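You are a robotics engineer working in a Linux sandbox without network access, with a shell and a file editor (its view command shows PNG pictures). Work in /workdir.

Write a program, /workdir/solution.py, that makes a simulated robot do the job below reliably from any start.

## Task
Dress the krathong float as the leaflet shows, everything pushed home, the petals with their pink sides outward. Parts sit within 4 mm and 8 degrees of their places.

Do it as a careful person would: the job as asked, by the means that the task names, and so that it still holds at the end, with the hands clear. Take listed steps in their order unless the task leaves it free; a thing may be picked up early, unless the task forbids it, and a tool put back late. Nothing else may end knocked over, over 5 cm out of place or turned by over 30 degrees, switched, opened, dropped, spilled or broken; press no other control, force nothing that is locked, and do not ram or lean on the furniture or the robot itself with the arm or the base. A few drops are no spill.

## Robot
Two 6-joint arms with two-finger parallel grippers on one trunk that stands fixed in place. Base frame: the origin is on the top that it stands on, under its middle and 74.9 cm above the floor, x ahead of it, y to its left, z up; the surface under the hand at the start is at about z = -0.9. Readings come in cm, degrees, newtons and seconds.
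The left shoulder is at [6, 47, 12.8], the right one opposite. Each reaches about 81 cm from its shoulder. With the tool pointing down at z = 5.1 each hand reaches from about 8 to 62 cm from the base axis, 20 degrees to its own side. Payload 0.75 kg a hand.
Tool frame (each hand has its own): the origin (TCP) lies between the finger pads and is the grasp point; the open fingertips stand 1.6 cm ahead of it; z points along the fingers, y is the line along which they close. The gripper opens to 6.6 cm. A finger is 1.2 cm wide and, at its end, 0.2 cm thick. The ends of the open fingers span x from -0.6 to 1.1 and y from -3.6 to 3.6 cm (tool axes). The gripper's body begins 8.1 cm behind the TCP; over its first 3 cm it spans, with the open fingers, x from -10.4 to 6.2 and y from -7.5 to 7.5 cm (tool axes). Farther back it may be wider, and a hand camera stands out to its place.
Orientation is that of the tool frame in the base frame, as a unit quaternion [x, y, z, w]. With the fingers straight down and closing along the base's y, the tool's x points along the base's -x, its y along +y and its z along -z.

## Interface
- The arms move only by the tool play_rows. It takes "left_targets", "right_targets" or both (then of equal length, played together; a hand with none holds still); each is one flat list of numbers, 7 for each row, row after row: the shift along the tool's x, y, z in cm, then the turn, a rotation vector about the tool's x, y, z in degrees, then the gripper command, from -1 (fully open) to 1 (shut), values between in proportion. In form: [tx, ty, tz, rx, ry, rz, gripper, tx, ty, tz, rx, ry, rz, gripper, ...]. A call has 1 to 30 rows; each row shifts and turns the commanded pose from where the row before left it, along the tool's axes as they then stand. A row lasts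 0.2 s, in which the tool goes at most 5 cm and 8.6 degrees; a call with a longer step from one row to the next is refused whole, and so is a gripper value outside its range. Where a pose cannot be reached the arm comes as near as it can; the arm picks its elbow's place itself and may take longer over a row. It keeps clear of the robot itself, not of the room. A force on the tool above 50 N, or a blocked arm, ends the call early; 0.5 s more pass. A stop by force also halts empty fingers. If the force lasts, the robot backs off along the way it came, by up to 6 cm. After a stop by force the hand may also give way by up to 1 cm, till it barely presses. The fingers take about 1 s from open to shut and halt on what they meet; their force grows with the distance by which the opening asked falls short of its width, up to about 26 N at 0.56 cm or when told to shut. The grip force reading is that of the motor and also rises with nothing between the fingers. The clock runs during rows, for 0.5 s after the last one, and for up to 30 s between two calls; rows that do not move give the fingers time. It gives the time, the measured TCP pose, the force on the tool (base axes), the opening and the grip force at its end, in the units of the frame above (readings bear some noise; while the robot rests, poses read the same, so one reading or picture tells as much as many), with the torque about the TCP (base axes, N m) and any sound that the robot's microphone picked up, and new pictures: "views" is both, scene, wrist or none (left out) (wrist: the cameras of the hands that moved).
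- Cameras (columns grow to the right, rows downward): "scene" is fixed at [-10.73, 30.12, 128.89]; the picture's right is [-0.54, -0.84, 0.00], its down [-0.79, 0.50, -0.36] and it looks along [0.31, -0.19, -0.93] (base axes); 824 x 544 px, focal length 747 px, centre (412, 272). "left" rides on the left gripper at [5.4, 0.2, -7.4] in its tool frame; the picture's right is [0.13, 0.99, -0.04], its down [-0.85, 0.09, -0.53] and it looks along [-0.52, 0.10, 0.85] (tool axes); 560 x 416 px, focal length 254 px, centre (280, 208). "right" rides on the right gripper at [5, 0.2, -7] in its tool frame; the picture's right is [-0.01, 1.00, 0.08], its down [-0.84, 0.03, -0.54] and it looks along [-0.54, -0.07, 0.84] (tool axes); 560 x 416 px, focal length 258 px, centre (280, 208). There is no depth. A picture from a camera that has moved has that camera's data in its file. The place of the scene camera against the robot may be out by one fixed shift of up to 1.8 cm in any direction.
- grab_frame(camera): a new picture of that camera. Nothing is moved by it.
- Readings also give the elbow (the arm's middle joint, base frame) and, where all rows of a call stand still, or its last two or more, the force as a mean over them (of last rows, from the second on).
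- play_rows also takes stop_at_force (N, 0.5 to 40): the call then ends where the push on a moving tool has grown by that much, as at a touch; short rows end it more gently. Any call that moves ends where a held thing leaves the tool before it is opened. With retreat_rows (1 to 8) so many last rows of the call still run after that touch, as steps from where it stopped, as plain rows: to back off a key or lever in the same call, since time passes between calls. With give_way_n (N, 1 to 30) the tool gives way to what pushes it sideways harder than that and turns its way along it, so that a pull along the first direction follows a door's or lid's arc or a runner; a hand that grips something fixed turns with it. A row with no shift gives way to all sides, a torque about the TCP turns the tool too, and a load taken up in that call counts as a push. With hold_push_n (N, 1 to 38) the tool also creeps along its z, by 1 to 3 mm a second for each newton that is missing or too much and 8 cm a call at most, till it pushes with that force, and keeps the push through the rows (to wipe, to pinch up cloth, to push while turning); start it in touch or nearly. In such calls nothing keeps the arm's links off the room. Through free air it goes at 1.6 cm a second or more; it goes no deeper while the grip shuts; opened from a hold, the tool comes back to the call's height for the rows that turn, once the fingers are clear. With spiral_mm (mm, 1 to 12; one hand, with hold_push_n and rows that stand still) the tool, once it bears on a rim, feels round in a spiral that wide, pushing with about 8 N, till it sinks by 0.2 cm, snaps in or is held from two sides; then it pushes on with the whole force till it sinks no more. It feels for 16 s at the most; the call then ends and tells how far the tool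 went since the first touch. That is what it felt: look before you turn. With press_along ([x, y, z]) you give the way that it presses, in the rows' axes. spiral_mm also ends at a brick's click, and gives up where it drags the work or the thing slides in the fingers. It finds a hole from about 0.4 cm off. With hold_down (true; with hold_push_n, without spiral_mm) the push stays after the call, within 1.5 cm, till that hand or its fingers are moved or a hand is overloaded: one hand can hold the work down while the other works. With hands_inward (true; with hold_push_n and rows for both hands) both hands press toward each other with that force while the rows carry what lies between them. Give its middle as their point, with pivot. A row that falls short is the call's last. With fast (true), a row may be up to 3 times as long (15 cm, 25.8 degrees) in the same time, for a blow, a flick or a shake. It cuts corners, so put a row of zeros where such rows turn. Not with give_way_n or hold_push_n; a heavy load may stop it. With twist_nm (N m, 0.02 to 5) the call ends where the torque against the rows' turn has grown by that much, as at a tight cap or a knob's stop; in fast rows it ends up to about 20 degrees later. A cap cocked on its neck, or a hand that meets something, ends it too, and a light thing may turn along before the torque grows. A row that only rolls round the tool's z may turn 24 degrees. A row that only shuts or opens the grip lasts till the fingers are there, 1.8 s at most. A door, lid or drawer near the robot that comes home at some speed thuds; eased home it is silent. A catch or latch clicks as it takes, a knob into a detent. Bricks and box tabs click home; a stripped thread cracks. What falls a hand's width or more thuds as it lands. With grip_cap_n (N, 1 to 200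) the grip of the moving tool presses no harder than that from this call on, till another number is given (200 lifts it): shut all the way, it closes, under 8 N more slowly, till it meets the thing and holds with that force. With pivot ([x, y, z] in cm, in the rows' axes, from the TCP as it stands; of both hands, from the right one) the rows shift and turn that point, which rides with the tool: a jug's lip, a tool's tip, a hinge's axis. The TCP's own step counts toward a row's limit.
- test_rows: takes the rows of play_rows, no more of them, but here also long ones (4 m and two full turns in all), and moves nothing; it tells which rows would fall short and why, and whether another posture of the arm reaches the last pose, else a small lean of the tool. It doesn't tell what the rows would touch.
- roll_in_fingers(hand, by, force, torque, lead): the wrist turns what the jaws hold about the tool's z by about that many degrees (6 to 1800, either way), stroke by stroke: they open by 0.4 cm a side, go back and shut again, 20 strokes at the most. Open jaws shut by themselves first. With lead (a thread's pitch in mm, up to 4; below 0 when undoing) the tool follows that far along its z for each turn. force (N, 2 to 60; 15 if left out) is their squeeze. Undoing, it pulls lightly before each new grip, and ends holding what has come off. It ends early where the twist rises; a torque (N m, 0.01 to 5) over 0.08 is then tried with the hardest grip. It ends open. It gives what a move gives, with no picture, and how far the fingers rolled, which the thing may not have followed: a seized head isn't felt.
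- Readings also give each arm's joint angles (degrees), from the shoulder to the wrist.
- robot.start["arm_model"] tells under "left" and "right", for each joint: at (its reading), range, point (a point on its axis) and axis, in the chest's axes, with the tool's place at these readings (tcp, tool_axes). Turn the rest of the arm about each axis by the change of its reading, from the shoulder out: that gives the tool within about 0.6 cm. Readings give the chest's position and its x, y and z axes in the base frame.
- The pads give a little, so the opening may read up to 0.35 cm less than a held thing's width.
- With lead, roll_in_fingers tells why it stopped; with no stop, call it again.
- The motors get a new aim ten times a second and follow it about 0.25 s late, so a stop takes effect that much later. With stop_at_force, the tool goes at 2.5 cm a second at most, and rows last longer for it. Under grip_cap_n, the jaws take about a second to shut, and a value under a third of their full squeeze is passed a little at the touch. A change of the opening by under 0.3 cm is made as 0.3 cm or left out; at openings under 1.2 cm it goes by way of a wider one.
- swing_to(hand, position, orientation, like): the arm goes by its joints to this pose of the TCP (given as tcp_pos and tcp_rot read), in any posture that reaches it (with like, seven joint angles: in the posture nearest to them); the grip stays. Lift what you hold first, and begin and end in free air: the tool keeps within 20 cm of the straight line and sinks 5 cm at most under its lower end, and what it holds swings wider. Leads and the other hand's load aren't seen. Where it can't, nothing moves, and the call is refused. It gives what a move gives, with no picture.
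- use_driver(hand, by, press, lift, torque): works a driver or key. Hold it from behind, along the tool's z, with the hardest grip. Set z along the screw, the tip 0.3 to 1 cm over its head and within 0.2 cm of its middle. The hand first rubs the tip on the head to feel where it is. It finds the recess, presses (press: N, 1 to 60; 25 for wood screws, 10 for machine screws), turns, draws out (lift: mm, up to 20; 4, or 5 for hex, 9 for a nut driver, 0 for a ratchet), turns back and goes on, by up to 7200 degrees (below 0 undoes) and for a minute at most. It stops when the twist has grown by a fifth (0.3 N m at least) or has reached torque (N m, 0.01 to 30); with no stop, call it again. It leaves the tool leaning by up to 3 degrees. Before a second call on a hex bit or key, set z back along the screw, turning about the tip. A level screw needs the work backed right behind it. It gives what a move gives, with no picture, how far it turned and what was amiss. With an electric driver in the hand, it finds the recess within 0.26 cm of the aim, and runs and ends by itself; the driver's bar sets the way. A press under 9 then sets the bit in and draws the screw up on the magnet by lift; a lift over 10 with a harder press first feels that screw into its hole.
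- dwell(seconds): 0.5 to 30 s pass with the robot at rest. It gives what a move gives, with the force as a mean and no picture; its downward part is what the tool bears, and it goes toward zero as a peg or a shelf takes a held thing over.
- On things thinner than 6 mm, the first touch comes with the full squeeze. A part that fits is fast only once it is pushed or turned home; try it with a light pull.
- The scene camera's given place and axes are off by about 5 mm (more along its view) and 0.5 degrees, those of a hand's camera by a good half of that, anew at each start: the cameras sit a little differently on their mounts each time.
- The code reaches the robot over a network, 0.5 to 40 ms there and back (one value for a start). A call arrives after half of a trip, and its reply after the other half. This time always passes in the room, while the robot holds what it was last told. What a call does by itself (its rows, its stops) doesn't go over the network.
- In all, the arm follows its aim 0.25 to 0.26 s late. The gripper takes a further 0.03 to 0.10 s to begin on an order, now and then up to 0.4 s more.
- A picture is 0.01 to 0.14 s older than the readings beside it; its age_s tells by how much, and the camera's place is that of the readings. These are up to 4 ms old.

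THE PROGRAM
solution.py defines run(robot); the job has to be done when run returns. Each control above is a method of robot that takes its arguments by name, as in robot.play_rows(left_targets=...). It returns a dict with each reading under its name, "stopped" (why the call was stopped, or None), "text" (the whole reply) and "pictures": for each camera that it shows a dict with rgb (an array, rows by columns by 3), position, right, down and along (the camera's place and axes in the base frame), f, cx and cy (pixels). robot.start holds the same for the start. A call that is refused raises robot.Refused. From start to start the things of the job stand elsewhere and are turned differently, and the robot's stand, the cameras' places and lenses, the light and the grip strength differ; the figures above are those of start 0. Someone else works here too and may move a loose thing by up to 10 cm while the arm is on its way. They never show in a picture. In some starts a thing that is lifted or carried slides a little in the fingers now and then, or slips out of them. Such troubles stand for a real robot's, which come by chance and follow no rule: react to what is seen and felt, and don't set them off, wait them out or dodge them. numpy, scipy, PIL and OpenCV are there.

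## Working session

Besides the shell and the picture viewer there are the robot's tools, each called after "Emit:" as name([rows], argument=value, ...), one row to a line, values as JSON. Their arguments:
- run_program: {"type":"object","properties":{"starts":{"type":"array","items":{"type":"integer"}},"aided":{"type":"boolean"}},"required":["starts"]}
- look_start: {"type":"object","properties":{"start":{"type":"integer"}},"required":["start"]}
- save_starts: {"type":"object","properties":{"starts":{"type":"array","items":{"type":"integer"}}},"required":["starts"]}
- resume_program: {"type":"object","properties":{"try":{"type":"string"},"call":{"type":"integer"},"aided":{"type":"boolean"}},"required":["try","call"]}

Start 0 reads:
time: 0.0
left_tcp_pos: [31.82, 15.62, 23.1]
left_tcp_rot: [0.0, 1.0, 0.004, -0.004]
left_contact_force: [-0.3, -0.6, 0.1]
left_wrist_torque: [0.04, -0.01, 0.0]
left_grip_width: 6.59
left_grasp_force: 0.0
left_joint angles: [50.6, 9.7, 0.0, 77.1, 0.0, 93.9, 50.5]
left_elbow: [12.9, 38.6, 41.4]
right_tcp_pos: [34.06, -9.98, 23.04]
right_tcp_rot: [0.0, 1.0, -0.006, -0.003]
right_contact_force: [-0.5, -0.5, -0.9]
right_wrist_torque: [-0.04, 0.02, 0.05]
right_grip_width: 6.59
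right_grasp_force: 0.1
right_joint angles: [52.9, 22.9, 0.0, 57.8, -0.1, 100.1, 52.8]
right_elbow: [16.3, -33.29, 38.09]
chest position: [-0.02, -0.01, 12.8]
chest axes: [[1.0, -0.0002, 0.0], [0.0002, 1.0, 0.0], [0.0, 0.0, 1.0]]
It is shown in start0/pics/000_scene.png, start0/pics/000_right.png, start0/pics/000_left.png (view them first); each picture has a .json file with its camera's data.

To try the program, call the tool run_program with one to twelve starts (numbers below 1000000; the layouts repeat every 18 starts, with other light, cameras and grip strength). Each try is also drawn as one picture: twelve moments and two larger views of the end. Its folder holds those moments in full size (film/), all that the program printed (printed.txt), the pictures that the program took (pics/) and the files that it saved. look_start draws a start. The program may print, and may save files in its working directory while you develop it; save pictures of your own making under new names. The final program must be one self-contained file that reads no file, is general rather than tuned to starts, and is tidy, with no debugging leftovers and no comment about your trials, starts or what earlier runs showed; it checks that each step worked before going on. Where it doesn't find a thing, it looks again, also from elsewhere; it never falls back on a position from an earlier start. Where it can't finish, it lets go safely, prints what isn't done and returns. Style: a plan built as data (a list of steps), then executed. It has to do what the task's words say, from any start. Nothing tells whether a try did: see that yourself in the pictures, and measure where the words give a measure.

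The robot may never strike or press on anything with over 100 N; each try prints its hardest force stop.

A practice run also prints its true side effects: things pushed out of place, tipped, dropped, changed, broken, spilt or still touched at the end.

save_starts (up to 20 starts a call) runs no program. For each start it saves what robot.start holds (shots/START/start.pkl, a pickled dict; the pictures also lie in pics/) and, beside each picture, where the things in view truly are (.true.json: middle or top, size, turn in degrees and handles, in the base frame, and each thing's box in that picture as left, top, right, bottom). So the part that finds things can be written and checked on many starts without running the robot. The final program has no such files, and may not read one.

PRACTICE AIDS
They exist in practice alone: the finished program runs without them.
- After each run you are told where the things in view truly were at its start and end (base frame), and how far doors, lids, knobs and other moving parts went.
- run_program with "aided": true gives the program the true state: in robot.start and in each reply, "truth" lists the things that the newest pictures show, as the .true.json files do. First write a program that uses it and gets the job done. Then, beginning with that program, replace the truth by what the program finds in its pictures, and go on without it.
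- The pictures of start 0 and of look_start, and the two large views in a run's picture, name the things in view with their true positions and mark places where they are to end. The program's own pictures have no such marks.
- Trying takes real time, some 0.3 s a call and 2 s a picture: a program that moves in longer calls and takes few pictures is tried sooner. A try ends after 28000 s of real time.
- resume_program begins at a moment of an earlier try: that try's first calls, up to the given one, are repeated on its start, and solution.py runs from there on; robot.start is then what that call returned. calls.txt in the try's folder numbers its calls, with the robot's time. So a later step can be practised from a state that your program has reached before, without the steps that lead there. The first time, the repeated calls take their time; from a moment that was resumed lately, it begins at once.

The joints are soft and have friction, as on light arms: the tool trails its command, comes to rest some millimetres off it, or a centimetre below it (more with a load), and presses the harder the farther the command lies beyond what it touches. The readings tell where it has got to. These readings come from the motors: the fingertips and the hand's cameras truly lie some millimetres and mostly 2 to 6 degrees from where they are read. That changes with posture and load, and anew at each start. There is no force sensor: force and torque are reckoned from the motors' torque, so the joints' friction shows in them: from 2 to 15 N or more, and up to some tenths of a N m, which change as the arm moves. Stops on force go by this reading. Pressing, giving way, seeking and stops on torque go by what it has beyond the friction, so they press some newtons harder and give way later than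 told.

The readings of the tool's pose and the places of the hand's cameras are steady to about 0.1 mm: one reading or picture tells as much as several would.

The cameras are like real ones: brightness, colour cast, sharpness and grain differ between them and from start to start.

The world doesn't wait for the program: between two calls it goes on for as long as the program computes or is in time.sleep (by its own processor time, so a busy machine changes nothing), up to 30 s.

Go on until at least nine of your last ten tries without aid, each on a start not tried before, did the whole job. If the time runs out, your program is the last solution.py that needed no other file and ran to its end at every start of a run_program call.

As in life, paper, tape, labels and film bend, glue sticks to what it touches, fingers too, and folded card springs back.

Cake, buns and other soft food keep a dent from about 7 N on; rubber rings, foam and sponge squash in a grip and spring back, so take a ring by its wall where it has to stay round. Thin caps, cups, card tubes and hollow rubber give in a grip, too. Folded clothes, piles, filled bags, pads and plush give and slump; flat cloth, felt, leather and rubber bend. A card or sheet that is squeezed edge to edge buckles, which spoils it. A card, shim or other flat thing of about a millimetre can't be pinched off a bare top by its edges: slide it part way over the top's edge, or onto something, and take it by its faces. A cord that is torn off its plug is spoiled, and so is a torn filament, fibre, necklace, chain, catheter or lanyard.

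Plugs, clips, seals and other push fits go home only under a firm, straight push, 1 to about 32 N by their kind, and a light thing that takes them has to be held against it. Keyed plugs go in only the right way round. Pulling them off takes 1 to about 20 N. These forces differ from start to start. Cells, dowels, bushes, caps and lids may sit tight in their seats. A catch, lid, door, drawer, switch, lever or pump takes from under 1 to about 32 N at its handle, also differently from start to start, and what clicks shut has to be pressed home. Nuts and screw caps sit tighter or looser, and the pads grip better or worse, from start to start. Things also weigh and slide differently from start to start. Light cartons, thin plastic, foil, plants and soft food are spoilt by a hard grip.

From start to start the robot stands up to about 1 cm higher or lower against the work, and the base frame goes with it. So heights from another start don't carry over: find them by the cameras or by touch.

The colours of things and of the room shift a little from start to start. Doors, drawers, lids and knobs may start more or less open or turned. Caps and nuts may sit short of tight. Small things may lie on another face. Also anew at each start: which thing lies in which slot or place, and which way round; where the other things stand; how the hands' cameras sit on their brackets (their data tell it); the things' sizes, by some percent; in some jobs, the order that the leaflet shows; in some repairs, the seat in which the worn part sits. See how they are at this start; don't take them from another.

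View /workdir/start0/pics/000_scene.png

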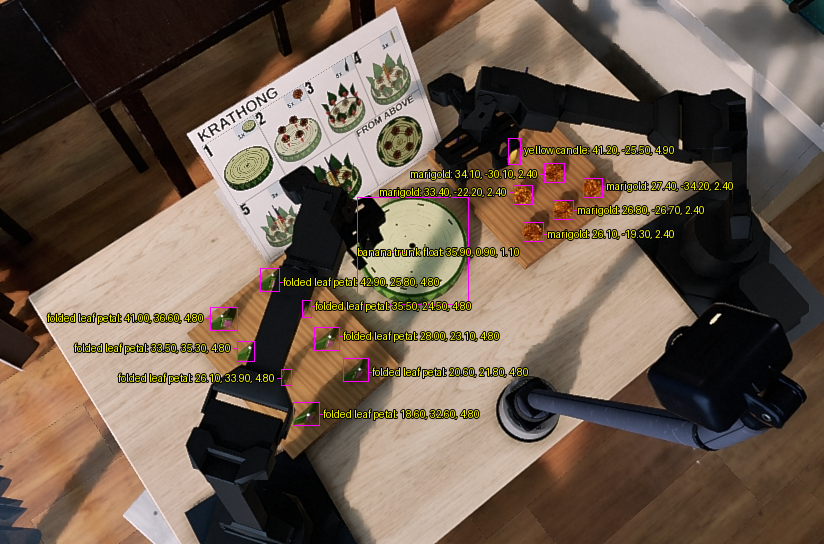

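View /workdir/start0/pics/000_right.png

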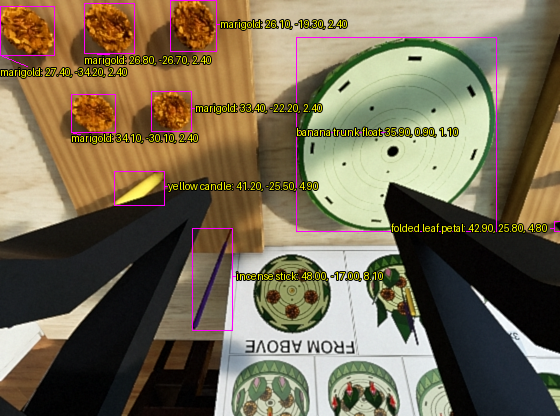

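View /workdir/start0/pics/000_left.png

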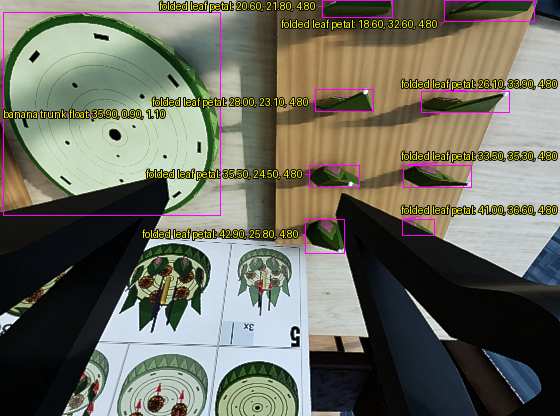

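```bash
cd /workdir; ls -laR . | head -50; cat start0/pics/*.json; nproc; free -g; python3 -c "import cv2,scipy,numpy,sys;print(cv2.__version__,scipy.__version__,numpy.__version__,sys.version)"
```

```text
.:
total 16
drwxr-xr-x  4 agent agent 4096 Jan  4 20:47 .
drwxr-xr-x 22 root  root  4096 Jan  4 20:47 ..
drwxr-xr-x  2 agent agent 4096 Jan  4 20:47 pics
drwxr-xr-x  3 agent agent 4096 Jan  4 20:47 start0

./pics:
total 8
drwxr-xr-x 2 agent agent 4096 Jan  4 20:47 .
drwxr-xr-x 4 agent agent 4096 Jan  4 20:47 ..

./start0:
total 12
drwxr-xr-x 3 agent agent 4096 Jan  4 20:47 .
drwxr-xr-x 4 agent agent 4096 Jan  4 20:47 ..
drwxr-xr-x 2 agent agent 4096 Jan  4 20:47 pics

./start0/pics:
total 1400
drwxr-xr-x 2 agent agent   4096 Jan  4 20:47 .
drwxr-xr-x 3 agent agent   4096 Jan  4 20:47 ..
-rw-r--r-- 1 agent agent    195 Jan  1  1970 000_left.json
-rw-r--r-- 1 agent agent 352424 Jan  1  1970 000_left.png
-rw-r--r-- 1 agent agent    196 Jan  1  1970 000_right.json
-rw-r--r-- 1 agent agent 362843 Jan  1  1970 000_right.png
-rw-r--r-- 1 agent agent    196 Jan  1  1970 000_scene.json
-rw-r--r-- 1 agent agent 690283 Jan  1  1970 000_scene.png
{"position": [26.44, 15.91, 30.54], "right": [-0.1286, 0.9906, 0.0457], "down": [0.8495, 0.0863, 0.5204], "along": [0.5116, 0.1058, -0.8527], "f": 254.1, "cx": 280.0, "cy": 208.0, "age_s": 0.039}{"position": [29.16, -9.77, 29.94], "right": [0.0103, 0.9957, -0.0916], "down": [0.8428, 0.0406, 0.5366], "along": [0.5381, -0.0827, -0.8389], "f": 258.1, "cx": 280.0, "cy": 208.0, "age_s": 0.041}{"position": [-10.73, 30.12, 128.89], "right": [-0.5358, -0.8443, 0.0], "down": [-0.7869, 0.4994, -0.3625], "along": [0.3061, -0.1942, -0.932], "f": 747.3, "cx": 412.0, "cy": 272.0, "age_s": 0.03}2
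               total        used        free      shared  buff/cache   available
Mem:               3           0           3           0           0           3
Swap:              0           0           0
4.12.0 1.16.1 2.3.5 3.13.15 (main, Aug  5 2026, 12:25:43) [GCC 15.3.0]
```

Emit:
save_starts(starts=[0,1,2,3,4,5])

```text
shots/0: start.pkl, pics/000_scene.true.json, pics/000_right.true.json, pics/000_left.true.json
shots/1: start.pkl, pics/000_scene.true.json, pics/000_right.true.json, pics/000_left.true.json
shots/2: start.pkl, pics/000_scene.true.json, pics/000_right.true.json, pics/000_left.true.json
shots/3: start.pkl, pics/000_scene.true.json, pics/000_right.true.json, pics/000_left.true.json
shots/4: start.pkl, pics/000_scene.true.json, pics/000_right.true.json, pics/000_left.true.json
shots/5: start.pkl, pics/000_scene.true.json, pics/000_right.true.json, pics/000_left.true.json
```

Emit:
look_start(start=1)

```text
time: 0.0
left_tcp_pos: [29.91, 19.07, 27.16]
left_tcp_rot: [0.001, 1.0, 0.005, -0.004]
left_contact_force: [0.2, 0.7, -0.4]
left_wrist_torque: [-0.02, -0.02, -0.05]
left_grip_width: 6.6
left_grasp_force: 0.1
left_joint angles: [49.4, 2.8, 0.0, 78.3, 0.0, 99.7, 49.3]
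left_elbow: [10.8, 41.4, 42.5]
right_tcp_pos: [34.68, -7.32, 22.91]
right_tcp_rot: [0.0, 1.0, -0.004, -0.003]
right_contact_force: [-0.3, -0.9, -1.1]
right_wrist_torque: [0.01, -0.02, -0.02]
right_grip_width: 6.6
right_grasp_force: 0.1
right_joint angles: [54.2, 29.6, 0.0, 46.9, 0.0, 104.1, 54.1]
right_elbow: [17.71, -30.81, 35.91]
chest position: [-0.01, -0.0, 12.79]
chest axes: [[1.0, 0.0, 0.0], [0.0, 1.0, 0.0], [0.0, 0.0, 1.0]]
pictures: runs/002_start1/pics/000_scene.png, runs/002_start1/pics/000_right.png, runs/002_start1/pics/000_left.png
```

```bash
cd /workdir; ls -R . | head -80
```

```text
.:
pics
runs
shots
start0

./pics:

./runs:
002_start1

./runs/002_start1:
pics

./runs/002_start1/pics:
000_left.json
000_left.png
000_right.json
000_right.png
000_scene.json
000_scene.png

./shots:
0
1
2
3
4
5

./shots/0:
pics
start.pkl

./shots/0/pics:
000_left.json
000_left.png
000_left.true.json
000_right.json
000_right.png
000_right.true.json
000_scene.json
000_scene.png
000_scene.true.json

./shots/1:
pics
start.pkl

./shots/1/pics:
000_left.json
000_left.png
000_left.true.json
000_right.json
000_right.png
000_right.true.json
000_scene.json
000_scene.png
000_scene.true.json

./shots/2:
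pics
start.pkl

./shots/2/pics:
000_left.json
000_left.png
000_left.true.json
000_right.json
000_right.png
000_right.true.json
000_scene.json
000_scene.png
000_scene.true.json

./shots/3:
pics
start.pkl

./shots/3/pics:
```

```bash
cd /workdir; cat shots/0/pics/000_scene.true.json; echo; cat shots/0/pics/000_right.true.json; echo; python3 -c "
import pickle
d=pickle.load(open('shots/0/start.pkl','rb'))
for k,v in d.items():
    if k!='pictures': print(k,':',v)
print({k:{a:(b if a!='rgb' else b.shape) for a,b in v.items()} for k,v in d['pictures'].items()})
"
```

```text
{"time_s": 0.0, "things": [{"name": "banana trunk float", "centre": [35.9, 0.9, 1.1], "size": [19.9, 19.9, 4.0], "yaw": -88.0, "tilt": 0, "foot_top_z": [-0.9, 3.1], "box": [357, 197, 468, 304]}, {"name": "marigold", "centre": [26.1, -19.3, 2.4], "size": [3.5, 3.5, 5.3], "yaw": -30.0, "tilt": 0, "foot_top_z": [-0.3, 5.0], "box": [523, 222, 543, 241]}, {"name": "marigold", "centre": [26.8, -26.7, 2.4], "size": [3.5, 3.5, 5.3], "yaw": -40.0, "tilt": 0, "foot_top_z": [-0.3, 5.0], "box": [553, 200, 573, 219]}, {"name": "marigold", "centre": [27.4, -34.2, 2.4], "size": [3.5, 3.5, 5.3], "yaw": 15.0, "tilt": 0, "foot_top_z": [-0.3, 5.0], "box": [583, 178, 602, 197]}, {"name": "marigold", "centre": [33.4, -22.2, 2.4], "size": [3.5, 3.5, 5.3], "yaw": -160.0, "tilt": 0, "foot_top_z": [-0.3, 5.0], "box": [513, 185, 532, 204]}, {"name": "marigold", "centre": [34.1, -30.1, 2.4], "size": [3.5, 3.5, 5.3], "yaw": -44.0, "tilt": 0, "foot_top_z": [-0.3, 5.0], "box": [544, 163, 564, 182]}, {"name": "folded leaf petal", "centre": [18.6, 32.6, 4.8], "size": [5.6, 1.9, 10.0], "yaw": -80.0, "tilt": 0, "foot_top_z": [-0.3, 9.8], "box": [293, 402, 319, 425]}, {"name": "folded leaf petal", "centre": [20.6, 21.8, 4.8], "size": [5.6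, 1.9, 10.0], "yaw": -80.0, "tilt": 0, "foot_top_z": [-0.3, 9.8], "box": [343, 358, 368, 381]}, {"name": "folded leaf petal", "centre": [26.1, 33.9, 4.8], "size": [5.6, 1.9, 10.0], "yaw": -80.0, "tilt": 0, "foot_top_z": [-0.3, 9.8], "box": [281, 369, 291, 385]}, {"name": "folded leaf petal", "centre": [28.0, 23.1, 4.8], "size": [5.6, 1.9, 10.0], "yaw": -80.0, "tilt": 0, "foot_top_z": [-0.3, 9.8], "box": [314, 327, 339, 350]}, {"name": "folded leaf petal", "centre": [33.5, 35.3, 4.8], "size": [5.6, 1.9, 10.0], "yaw": -80.0, "tilt": 0, "foot_top_z": [-0.3, 9.8], "box": [237, 341, 254, 361]}, {"name": "folded leaf petal", "centre": [35.5, 24.5, 4.8], "size": [5.6, 1.9, 10.0], "yaw": -80.0, "tilt": 0, "foot_top_z": [-0.3, 9.8], "box": [302, 300, 311, 317]}, {"name": "folded leaf petal", "centre": [41.0, 36.6, 4.8], "size": [5.6, 1.9, 10.0], "yaw": -80.0, "tilt": 0, "foot_top_z": [-0.3, 9.8], "box": [210, 307, 237, 330]}, {"name": "folded leaf petal", "centre": [42.9, 25.8, 4.8], "size": [5.6, 1.9, 10.0], "yaw": -80.0, "tilt": 0, "foot_top_z": [-0.3, 9.8], "box": [260, 268, 279, 291]}, {"name": "yellow candle", "centre": [41.2, -25.5, 4.9], "size": [1.2, 1.2, 10.7], "yaw": -156.0, "tilt": 0, "foot_top_z": [-0.4, 10.3], "box": [508, 138, 520, 164]}, {"name": "incense stick", "centre": [48.0, -17.0, 8.1], "size": [0.5, 0.5, 17.0], "yaw": -85.0, "tilt": 1, "foot_top_z": [-0.4, 16.7]}]}
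{"time_s": 0.0, "things": [{"name": "banana trunk float", "centre": [35.9, 0.9, 1.1], "size": [19.9, 19.9, 4.0], "yaw": -88.0, "tilt": 0, "foot_top_z": [-0.9, 3.1], "box": [296, 37, 496, 231]}, {"name": "marigold", "centre": [26.1, -19.3, 2.4], "size": [3.5, 3.5, 5.3], "yaw": -30.0, "tilt": 0, "foot_top_z": [-0.3, 5.0], "box": [170, 0, 216, 51]}, {"name": "marigold", "centre": [26.8, -26.7, 2.4], "size": [3.5, 3.5, 5.3], "yaw": -40.0, "tilt": 0, "foot_top_z": [-0.3, 5.0], "box": [84, 3, 134, 53]}, {"name": "marigold", "centre": [27.4, -34.2, 2.4], "size": [3.5, 3.5, 5.3], "yaw": 15.0, "tilt": 0, "foot_top_z": [-0.3, 5.0], "box": [0, 6, 54, 55]}, {"name": "marigold", "centre": [33.4, -22.2, 2.4], "size": [3.5, 3.5, 5.3], "yaw": -160.0, "tilt": 0, "foot_top_z": [-0.3, 5.0], "box": [151, 91, 191, 131]}, {"name": "marigold", "centre": [34.1, -30.1, 2.4], "size": [3.5, 3.5, 5.3], "yaw": -44.0, "tilt": 0, "foot_top_z": [-0.3, 5.0], "box": [71, 94, 115, 132]}, {"name": "folded leaf petal", "centre": [18.6, 32.6, 4.8], "size": [5.6, 1.9, 10.0], "yaw": -80.0, "tilt": 0, "foot_top_z": [-0.3, 9.8]}, {"name": "folded leaf petal", "centre": [20.6, 21.8, 4.8], "size": [5.6, 1.9, 10.0], "yaw": -80.0, "tilt": 0, "foot_top_z": [-0.3, 9.8]}, {"name": "folded leaf petal", "centre": [26.1, 33.9, 4.8], "size": [5.6, 1.9, 10.0], "yaw": -80.0, "tilt": 0, "foot_top_z": [-0.3, 9.8]}, {"name": "folded leaf petal", "centre": [28.0, 23.1, 4.8], "size": [5.6, 1.9, 10.0], "yaw": -80.0, "tilt": 0, "foot_top_z": [-0.3, 9.8]}, {"name": "folded leaf petal", "centre": [33.5, 35.3, 4.8], "size": [5.6, 1.9, 10.0], "yaw": -80.0, "tilt": 0, "foot_top_z": [-0.3, 9.8]}, {"name": "folded leaf petal", "centre": [35.5, 24.5, 4.8], "size": [5.6, 1.9, 10.0], "yaw": -80.0, "tilt": 0, "foot_top_z": [-0.3, 9.8]}, {"name":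 "folded leaf petal", "centre": [41.0, 36.6, 4.8], "size": [5.6, 1.9, 10.0], "yaw": -80.0, "tilt": 0, "foot_top_z": [-0.3, 9.8]}, {"name": "folded leaf petal", "centre": [42.9, 25.8, 4.8], "size": [5.6, 1.9, 10.0], "yaw": -80.0, "tilt": 0, "foot_top_z": [-0.3, 9.8], "box": [554, 221, 560, 231]}, {"name": "yellow candle", "centre": [41.2, -25.5, 4.9], "size": [1.2, 1.2, 10.7], "yaw": -156.0, "tilt": 0, "foot_top_z": [-0.4, 10.3], "box": [114, 171, 164, 205]}, {"name": "incense stick", "centre": [48.0, -17.0, 8.1], "size": [0.5, 0.5, 17.0], "yaw": -85.0, "tilt": 1, "foot_top_z": [-0.4, 16.7], "box": [192, 228, 232, 330]}]}
stopped : None
text : time: 0.0
left_tcp_pos: [31.82, 15.62, 23.1]
left_tcp_rot: [0.0, 1.0, 0.004, -0.004]
left_contact_force: [-0.3, -0.6, 0.1]
left_wrist_torque: [0.04, -0.01, 0.0]
left_grip_width: 6.59
left_grasp_force: 0.0
left_joint angles: [50.6, 9.7, 0.0, 77.1, 0.0, 93.9, 50.5]
left_elbow: [12.9, 38.6, 41.4]
right_tcp_pos: [34.06, -9.98, 23.04]
right_tcp_rot: [0.0, 1.0, -0.006, -0.003]
right_contact_force: [-0.5, -0.5, -0.9]
right_wrist_torque: [-0.04, 0.02, 0.05]
right_grip_width: 6.59
right_grasp_force: 0.1
right_joint angles: [52.9, 22.9, 0.0, 57.8, -0.1, 100.1, 52.8]
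right_elbow: [16.3, -33.29, 38.09]
chest position: [-0.02, -0.01, 12.8]
chest axes: [[1.0, -0.0002, 0.0], [0.0002, 1.0, 0.0], [0.0, 0.0, 1.0]]
time : 0.0
left_tcp_pos : [31.82, 15.62, 23.1]
left_tcp_rot : [0.0, 1.0, 0.004, -0.004]
left_contact_force : [-0.3, -0.6, 0.1]
left_wrist_torque : [0.04, -0.01, 0.0]
left_grip_width : 6.59
left_grasp_force : 0.0
left_joint angles : [50.6, 9.7, 0.0, 77.1, 0.0, 93.9, 50.5]
left_elbow : [12.9, 38.6, 41.4]
right_tcp_pos : [34.06, -9.98, 23.04]
right_tcp_rot : [0.0, 1.0, -0.006, -0.003]
right_contact_force : [-0.5, -0.5, -0.9]
right_wrist_torque : [-0.04, 0.02, 0.05]
right_grip_width : 6.59
right_grasp_force : 0.1
right_joint angles : [52.9, 22.9, 0.0, 57.8, -0.1, 100.1, 52.8]
right_elbow : [16.3, -33.29, 38.09]
chest position : [-0.02, -0.01, 12.8]
chest axes : [[1.0, -0.0002, 0.0], [0.0002, 1.0, 0.0], [0.0, 0.0, 1.0]]
arm_model : {'left': {'at': [50.56, 9.65, 0.0, 77.11, -0.01, 93.93, 50.52], 'range': [[-175.0, 175.0], [-104.0, 70.0], [0.0, 0.0], [2.0, 178.0], [-175.0, 175.0], [-105.0, 126.0], [-175.0, 175.0]], 'point': [[6.0, 47.0, -4.8], [6.0, 47.0, 0.0], [6.0, 47.0, 0.0], [12.92, 38.58, 28.58], [25.61, 23.16, 29.71], [31.95, 15.45, 30.28], [31.87, 15.55, 19.8]], 'axis': [[0.0, 0.0, -1.0], [0.7723, 0.6352, 0.0], [0.0, 0.0, 0.0], [0.7723, 0.6352, 0.0], [-0.6342, 0.7711, -0.0565], [0.7723, 0.6352, 0.0001], [0.0076, -0.0094, 0.9999]], 'slides': [False, False, False, False, False, False, False], 'tcp': [31.81, 15.64, 10.3], 'tool_axes': [[-1.0, 0.0, 0.0068], [0.0, 1.0, 0.0094], [-0.0068, 0.0094, -0.9999]]}, 'right': {'at': [52.89, 22.86, 0.0, 57.8, -0.14, 100.14, 52.81], 'range': [[-175.0, 175.0], [-104.0, 70.0], [0.0, 0.0], [2.0, 178.0], [-175.0, 175.0], [-105.0, 126.0], [-175.0, 175.0]], 'point': [[6.0, -47.0, -4.8], [6.0, -47.0, 0.0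], [6.0, -47.0, 0.0], [16.34, -33.33, 25.33], [28.25, -17.59, 28.58], [34.21, -9.72, 30.2], [34.14, -9.85, 19.73]], 'axis': [[0.0, 0.0, 1.0], [-0.7974, 0.6034, 0.0], [0.0, 0.0, 0.0], [-0.7974, 0.6034, 0.0], [0.5954, 0.7869, 0.1622], [-0.7972, 0.6037, -0.0023], [-0.0066, -0.0125, -0.9999]], 'slides': [False, False, False, False, False, False, False], 'tcp': [34.08, -9.97, 10.23], 'tool_axes': [[-1.0, -0.0001, 0.0058], [-0.0002, 0.9999, -0.0125], [-0.0058, -0.0125, -0.9999]]}}
{'scene': {'position': array([-10.73,  30.12, 128.89]), 'right': array([-0.5358, -0.8443,  0.    ]), 'down': array([-0.7869,  0.4994, -0.3625]), 'along': array([ 0.3061, -0.1942, -0.932 ]), 'f': 747.3, 'cx': 412.0, 'cy': 272.0, 'age_s': 0.03, 'rgb': (544, 824, 3)}, 'right': {'position': array([29.16, -9.77, 29.94]), 'right': array([ 0.0103,  0.9957, -0.0916]), 'down': array([0.8428, 0.0406, 0.5366]), 'along': array([ 0.5381, -0.0827, -0.8389]), 'f': 258.1, 'cx': 280.0, 'cy': 208.0, 'age_s': 0.041, 'rgb': (416, 560, 3)}, 'left': {'position': array([26.44, 15.91, 30.54]), 'right': array([-0.1286,  0.9906,  0.0457]), 'down': array([0.8495, 0.0863, 0.5204]), 'along': array([ 0.5116,  0.1058, -0.8527]), 'f': 254.1, 'cx': 280.0, 'cy': 208.0, 'age_s': 0.039, 'rgb': (416, 560, 3)}}
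```

View /workdir/runs/002_start1/pics/000_scene.png

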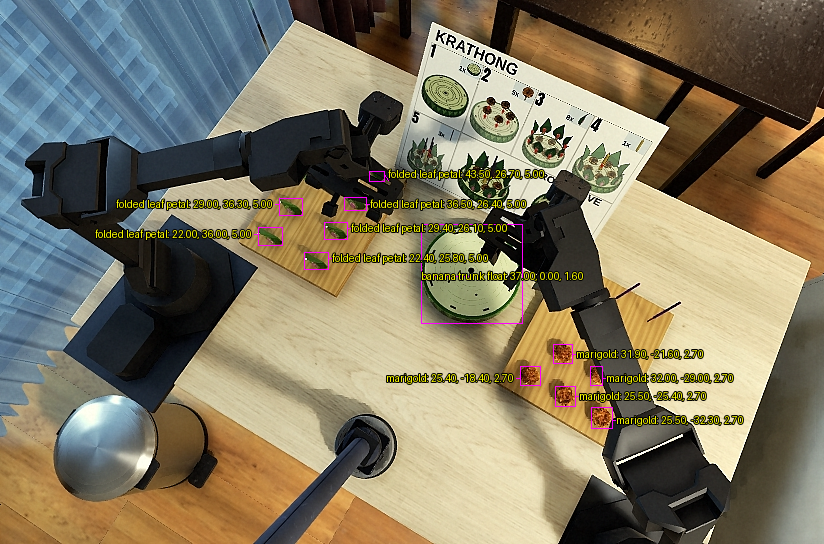

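Emit:
save_starts(starts=[6,7,8,9,10,11,12,13,14,15,16,17])

```text
shots/6: start.pkl, pics/000_scene.true.json, pics/000_right.true.json, pics/000_left.true.json
shots/7: start.pkl, pics/000_scene.true.json, pics/000_right.true.json, pics/000_left.true.json
shots/8: start.pkl, pics/000_scene.true.json, pics/000_right.true.json, pics/000_left.true.json
shots/9: start.pkl, pics/000_scene.true.json, pics/000_right.true.json, pics/000_left.true.json
shots/10: start.pkl, pics/000_scene.true.json, pics/000_right.true.json, pics/000_left.true.json
shots/11: start.pkl, pics/000_scene.true.json, pics/000_right.true.json, pics/000_left.true.json
shots/12: start.pkl, pics/000_scene.true.json, pics/000_right.true.json, pics/000_left.true.json
shots/13: start.pkl, pics/000_scene.true.json, pics/000_right.true.json, pics/000_left.true.json
shots/14: start.pkl, pics/000_scene.true.json, pics/000_right.true.json, pics/000_left.true.json
shots/15: start.pkl, pics/000_scene.true.json, pics/000_right.true.json, pics/000_left.true.json
shots/16: start.pkl, pics/000_scene.true.json, pics/000_right.true.json, pics/000_left.true.json
shots/17: start.pkl, pics/000_scene.true.json, pics/000_right.true.json, pics/000_left.true.json
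```

```bash
cd /workdir; mkdir -p v; cat > mont.py <<'E'
import pickle,cv2,numpy as np,json
S=[pickle.load(open(f'shots/{i}/start.pkl','rb')) for i in range(18)]
for k in range(3):
    ims=[S[i]['pictures']['scene']['rgb'][:,:,::-1].copy() for i in range(k*6,k*6+6)]
    for j,im in enumerate(ims): cv2.putText(im,str(k*6+j),(10,30),0,1,(0,255,255),2)
    cv2.imwrite(f'v/m{k}.jpg',np.vstack([np.hstack(ims[r*2:r*2+2]) for r in range(3)]))
for i in range(18):
    th={}
    for c in ['scene','left','right']:
        for t in json.load(open(f'shots/{i}/pics/000_{c}.true.json'))['things']:
            th[(t['name'],tuple(t['centre']))]=t
    print(i,S[i]['pictures']['scene']['position'],S[i]['pictures']['scene']['f'],S[i]['left_tcp_pos'],S[i]['right_tcp_pos'])
    import collections
    g=collections.defaultdict(list)
    for (n,c),t in th.items(): g[n].append(t)
    for n,l in g.items():
        print('   ',n[:14],len(l),l[0]['size'],l[0]['foot_top_z'],l[0]['yaw'],[tuple(t['centre'][:2]) for t in (l if len(l)<=3 else [l[0],l[-1]])], set(t['yaw'] for t in l) if 'petal' in n else '')
E
python3 mont.py
```

```text
0 [-10.73  30.12 128.89] 747.3 [31.82, 15.62, 23.1] [34.06, -9.98, 23.04]
    banana trunk f 1 [19.9, 19.9, 4.0] [-0.9, 3.1] -88.0 [(35.9, 0.9)] 
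    marigold 5 [3.5, 3.5, 5.3] [-0.3, 5.0] -30.0 [(26.1, -19.3), (34.1, -30.1)] 
    folded leaf pe 8 [5.6, 1.9, 10.0] [-0.3, 9.8] -80.0 [(18.6, 32.6), (42.9, 25.8)] {-80.0}
    yellow candle 1 [1.2, 1.2, 10.7] [-0.4, 10.3] -156.0 [(41.2, -25.5)] 
    incense stick 1 [0.5, 0.5, 17.0] [-0.4, 16.7] -85.0 [(48.0, -17.0)] 
1 [  6.43  -7.16 100.45] 541.2 [29.91, 19.07, 27.16] [34.68, -7.32, 22.91]
    banana trunk f 1 [18.4, 18.4, 3.7] [-0.3, 3.4] -85.0 [(37.0, 0.0)] 
    marigold 5 [3.2, 3.2, 4.9] [0.3, 5.2] -32.0 [(25.4, -18.4), (32.0, -29.0)] 
    folded leaf pe 8 [5.2, 1.8, 9.2] [0.3, 9.7] -88.0 [(22.0, 36.0), (43.5, 26.7)] {-88.0, -87.0}
    yellow candle 1 [1.1, 1.1, 9.9] [0.2, 10.1] 127.0 [(38.9, -25.2)] 
    incense stick 1 [0.4, 0.4, 15.8] [0.2, 16.0] -89.0 [(45.5, -17.7)] 
2 [ -36.41 -111.81  115.93] 747.3 [31.19, 16.89, 22.98] [32.91, -13.23, 22.96]
    banana trunk f 1 [18.9, 18.9, 3.8] [-0.5, 3.3] -93.0 [(34.3, -2.3)] 
    marigold 4 [3.3, 3.3, 5.0] [0.0, 5.0] 128.0 [(22.6, -28.2), (29.5, -31.5)] 
    folded leaf pe 8 [5.3, 1.8, 9.4] [0.0, 9.6] -85.0 [(17.0, 32.4), (39.3, 24.0)] {-85.0}
    yellow candle 1 [1.1, 1.1, 10.1] [-0.1, 10.1] -89.0 [(36.2, -27.2)] 
    incense stick 2 [0.5, 0.5, 16.2] [-0.1, 16.1] -86.0 [(42.5, -19.0), (43.4, -26.4)] 
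3 [ 5.36 13.17 98.21] 551.8 [33.32, 12.11, 24.75] [31.81, -15.59, 22.66]
    banana trunk f 1 [19.2, 19.2, 3.8] [-1.0, 2.9] -74.0 [(38.6, -3.0)] 
    marigold 5 [3.4, 3.4, 5.1] [-0.4, 4.7] 112.0 [(27.9, -23.8), (35.6, -34.2)] 
    folded leaf pe 8 [5.4, 1.8, 9.6] [-0.4, 9.4] -89.0 [(20.7, 32.0), (42.7, 21.8)] {-89.0}
    incense stick 2 [0.5, 0.5, 16.4] [-0.5, 16.0] -85.0 [(48.7, -21.3), (49.8, -29.1)] 
4 [-29.43  52.2   47.49] 747.3 [31.52, 16.25, 22.86] [33.22, -12.24, 26.42]
    banana trunk f 1 [19.1, 19.1, 3.8] [-0.7, 3.1] -86.0 [(38.8, -3.1)] 
    marigold 5 [3.4, 3.4, 5.1] [-0.2, 4.9] -99.0 [(28.0, -24.7), (35.7, -35.1)] 
    folded leaf pe 8 [5.4, 1.8, 9.6] [-0.2, 9.6] -86.0 [(23.0, 32.0), (45.5, 22.9)] {-86.0}
    yellow candle 1 [1.1, 1.1, 10.3] [-0.2, 10.0] -174.0 [(42.5, -30.6)] 
    incense stick 1 [0.5, 0.5, 16.4] [-0.3, 16.1] -85.0 [(48.7, -22.1)] 
5 [ 6.96 81.65 32.81] 747.3 [31.73, 15.88, 28.81] [33.1, -12.65, 23.34]
    banana trunk f 1 [19.4, 19.4, 3.9] [-0.4, 3.5] -96.0 [(34.9, -4.7)] 
    marigold 5 [3.4, 3.4, 5.2] [0.2, 5.4] -171.0 [(21.2, -21.8), (27.4, -33.3)] 
    folded leaf pe 8 [5.4, 1.8, 9.7] [0.2, 10.1] -94.0 [(21.4, 34.6), (42.8, 22.5)] {-94.0}
    yellow candle 1 [1.2, 1.2, 10.4] [0.1, 10.5] 103.0 [(34.9, -29.8)] 
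    incense stick 1 [0.5, 0.5, 16.6] [0.1, 16.7] -93.0 [(42.4, -22.2)] 
6 [ -34.31 -158.15  150.05] 747.3 [31.55, 16.15, 23.54] [31.38, -16.53, 26.96]
    banana trunk f 1 [19.6, 19.6, 3.9] [-0.3, 3.6] -88.0 [(39.2, -3.1)] 
    marigold 5 [3.4, 3.4, 5.2] [0.3, 5.5] -121.0 [(28.7, -27.2), (37.5, -37.1)] 
    folded leaf pe 8 [5.5, 1.9, 9.8] [0.3, 10.2] -85.0 [(20.0, 31.6), (43.4, 22.9)] {-85.0}
    yellow candle 1 [1.2, 1.2, 10.5] [0.2, 10.7] -128.0 [(44.0, -31.9)] 
    incense stick 1 [0.5, 0.5, 16.8] [0.2, 17.0] -80.0 [(50.1, -23.0)] 
7 [  2.34 -24.03  98.47] 536.8 [33.31, 12.23, 25.73] [33.95, -10.25, 23.35]
    banana trunk f 1 [19.4, 19.4, 3.9] [-0.3, 3.6] -90.0 [(36.4, -2.1)] 
    marigold 5 [3.4, 3.4, 5.2] [0.2, 5.4] 28.0 [(24.2, -22.3), (31.5, -33.1)] 
    folded leaf pe 8 [5.4, 1.8, 9.7] [0.2, 10.1] -97.0 [(20.2, 36.0), (41.0, 22.8)] {-96.0, -97.0}
    yellow candle 1 [1.2, 1.2, 10.4] [0.1, 10.5] 81.0 [(38.6, -28.9)] 
    incense stick 1 [0.5, 0.5, 16.6] [0.1, 16.8] -87.0 [(45.3, -20.7)] 
8 [ -9.54  10.   132.37] 747.3 [32.51, 14.13, 23.19] [31.69, -15.86, 23.28]
    banana trunk f 1 [18.6, 18.6, 3.7] [-0.1, 3.6] -90.0 [(38.8, -2.1)] 
    marigold 5 [3.3, 3.3, 4.9] [0.5, 5.4] 177.0 [(29.9, -25.3), (38.5, -34.3)] 
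    folded leaf pe 8 [5.2, 1.8, 9.3] [0.5, 9.9] -76.0 [(18.5, 28.3), (41.6, 23.5)] {-76.0}
    incense stick 2 [0.4, 0.4, 15.9] [0.4, 16.3] -78.0 [(49.6, -20.2), (51.4, -27.5)] 
9 [-16.86  -3.07 130.39] 747.3 [31.36, 16.56, 27.17] [33.63, -11.0, 23.07]
    banana trunk f 1 [18.5, 18.5, 3.7] [-0.1, 3.6] -94.0 [(36.7, -2.7)] 
    marigold 5 [3.2, 3.2, 4.9] [0.5, 5.4] 151.0 [(24.2, -22.5), (30.3, -33.4)] 
    folded leaf pe 7 [5.2, 1.8, 9.3] [0.5, 9.9] -92.0 [(25.3, 32.6), (46.1, 21.7)] {-92.0}
    yellow candle 1 [1.1, 1.1, 9.9] [0.4, 10.3] -64.0 [(37.4, -29.9)] 
    incense stick 2 [0.4, 0.4, 15.8] [0.4, 16.2] -92.0 [(44.2, -30.2), (44.1, -37.5)] 
10 [ -3.6  -26.53  97.46] 574.5 [28.21, 7.08, 27.72] [31.95, -15.32, 23.7]
    banana trunk f 1 [19.2, 19.2, 3.9] [0.0, 3.8] -85.0 [(33.3, -5.7)] 
    marigold 5 [3.4, 3.4, 5.1] [0.6, 5.7] -82.0 [(24.6, -27.8), (32.3, -38.2)] 
    folded leaf pe 8 [5.4, 1.8, 9.6] [0.6, 10.3] -72.0 [(15.0, 23.2), (39.1, 19.8)] {-72.0}
    yellow candle 1 [1.2, 1.2, 10.3] [0.5, 10.8] -60.0 [(39.1, -33.8)] 
    incense stick 1 [0.5, 0.5, 16.5] [0.5, 16.9] -85.0 [(45.6, -25.3)] 
11 [ -60.13 -165.96  118.64] 747.3 [33.65, 11.2, 27.12] [32.87, -13.03, 22.85]
    banana trunk f 1 [19.4, 19.4, 3.9] [-0.8, 3.1] -97.0 [(35.4, -6.6)] 
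    marigold 5 [3.4, 3.4, 5.2] [-0.2, 4.9] 67.0 [(22.8, -24.0), (28.6, -35.7)] 
    folded leaf pe 7 [5.5, 1.9, 9.7] [-0.2, 9.7] -91.0 [(24.9, 29.9), (46.9, 18.9)] {-91.0}
    yellow candle 1 [1.2, 1.2, 10.4] [-0.3, 10.1] 169.0 [(36.2, -32.4)] 
    incense stick 2 [0.5, 0.5, 16.7] [-0.3, 16.3] -95.0 [(44.4, -25.2), (43.8, -33.0)] 
12 [-0.13 85.49 96.88] 747.3 [31.79, 15.71, 23.29] [32.34, -14.41, 23.23]
    banana trunk f 1 [19.3, 19.3, 3.9] [-0.3, 3.5] -89.0 [(36.4, -3.1)] 
    marigold 5 [3.4, 3.4, 5.1] [0.2, 5.4] 106.0 [(22.8, -23.0), (29.0, -34.4)] 
    folded leaf pe 8 [5.4, 1.8, 9.7] [0.2, 10.0] -93.0 [(24.2, 33.0), (45.6, 21.1)] {-94.0, -93.0}
    yellow candle 1 [1.2, 1.2, 10.3] [0.1, 10.5] -13.0 [(36.4, -30.9)] 
    incense stick 1 [0.5, 0.5, 16.5] [0.1, 16.7] -93.0 [(43.8, -23.4)] 
13 [ -5.66  13.32 132.43] 747.3 [32.65, 13.84, 22.79] [32.66, -13.72, 22.72]
    banana trunk f 1 [18.7, 18.7, 3.7] [-0.6, 3.2] -88.0 [(39.8, -2.3)] 
    marigold 5 [3.3, 3.3, 5.0] [0.0, 5.0] -176.0 [(28.2, -23.3), (35.5, -33.5)] 
    folded leaf pe 8 [5.2, 1.8, 9.3] [0.0, 9.5] -89.0 [(21.7, 33.2), (43.3, 23.4)] {-88.0, -89.0}
    yellow candle 1 [1.1, 1.1, 10.0] [-0.1, 9.9] -155.0 [(42.2, -29.3)] 
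    incense stick 1 [0.4, 0.4, 16.0] [-0.1, 15.9] -86.0 [(48.7, -21.2)] 
14 [-30.98  50.73  59.21] 730.5 [30.04, 18.96, 27.65] [33.73, -10.91, 25.81]
    banana trunk f 1 [19.1, 19.1, 3.8] [-0.2, 3.6] -84.0 [(34.7, 1.8)] 
    marigold 5 [3.3, 3.3, 5.1] [0.4, 5.4] -131.0 [(24.3, -19.4), (31.8, -29.9)] 
    folded leaf pe 8 [5.4, 1.8, 9.6] [0.4, 10.1] -84.0 [(17.1, 34.2), (39.9, 26.2)] {-84.0, -83.0}
    yellow candle 1 [1.1, 1.1, 10.2] [0.3, 10.5] 5.0 [(38.7, -25.5)] 
    incense stick 1 [0.5, 0.5, 16.3] [0.3, 16.6] -86.0 [(45.0, -17.4)] 
15 [ -26.1  -124.    110.47] 747.3 [34.12, 9.51, 24.82] [30.24, -18.5, 29.05]
    banana trunk f 1 [18.6, 18.6, 3.7] [-0.8, 2.9] -89.0 [(39.9, -7.0)] 
    marigold 5 [3.3, 3.3, 4.9] [-0.2, 4.7] 102.0 [(28.4, -27.0), (36.2, -36.8)] 
    folded leaf pe 8 [5.2, 1.8, 9.3] [-0.2, 9.2] -86.0 [(19.2, 28.2), (41.0, 19.3)] {-87.0, -86.0}
    yellow candle 1 [1.1, 1.1, 10.0] [-0.3, 9.6] -176.0 [(42.7, -32.3)] 
    incense stick 1 [0.4, 0.4, 15.9] [-0.3, 15.6] -83.0 [(48.5, -24.0)] 
16 [19.91 85.46 31.9 ] 747.3 [31.89, 15.41, 23.74] [34.02, -9.9, 23.65]
    banana trunk f 1 [19.5, 19.5, 3.9] [0.0, 3.9] -98.0 [(40.6, -1.5)] 
    marigold 5 [3.4, 3.4, 5.2] [0.6, 5.8] -109.0 [(24.8, -18.8), (30.7, -30.6)] 
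    folded leaf pe 8 [5.5, 1.9, 9.8] [0.6, 10.5] -94.0 [(27.5, 36.4), (48.9, 24.0)] {-94.0}
    yellow candle 1 [1.2, 1.2, 10.5] [0.5, 10.9] 106.0 [(38.3, -27.3)] 
    incense stick 1 [0.5, 0.5, 16.7] [0.5, 17.2] -95.0 [(46.2, -20.2)] 
17 [ -89.   -130.81  133.35] 747.3 [28.61, 20.97, 32.16] [34.39, -8.75, 22.89]
    banana trunk f 1 [18.9, 18.9, 3.8] [-0.4, 3.4] -95.0 [(36.5, 2.1)] 
    marigold 4 [3.3, 3.3, 5.0] [0.2, 5.2] 40.0 [(20.1, -17.8), (26.4, -28.9)] 
    folded leaf pe 8 [5.3, 1.8, 9.4] [0.2, 9.8] -98.0 [(26.3, 38.5), (46.0, 25.0)] {-99.0, -98.0}
    yellow candle 1 [1.1, 1.1, 10.1] [0.1, 10.2] -73.0 [(33.6, -25.4)] 
    incense stick 2 [0.5, 0.5, 16.2] [0.1, 16.2] -92.0 [(41.0, -18.3), (40.9, -25.7)] 
```

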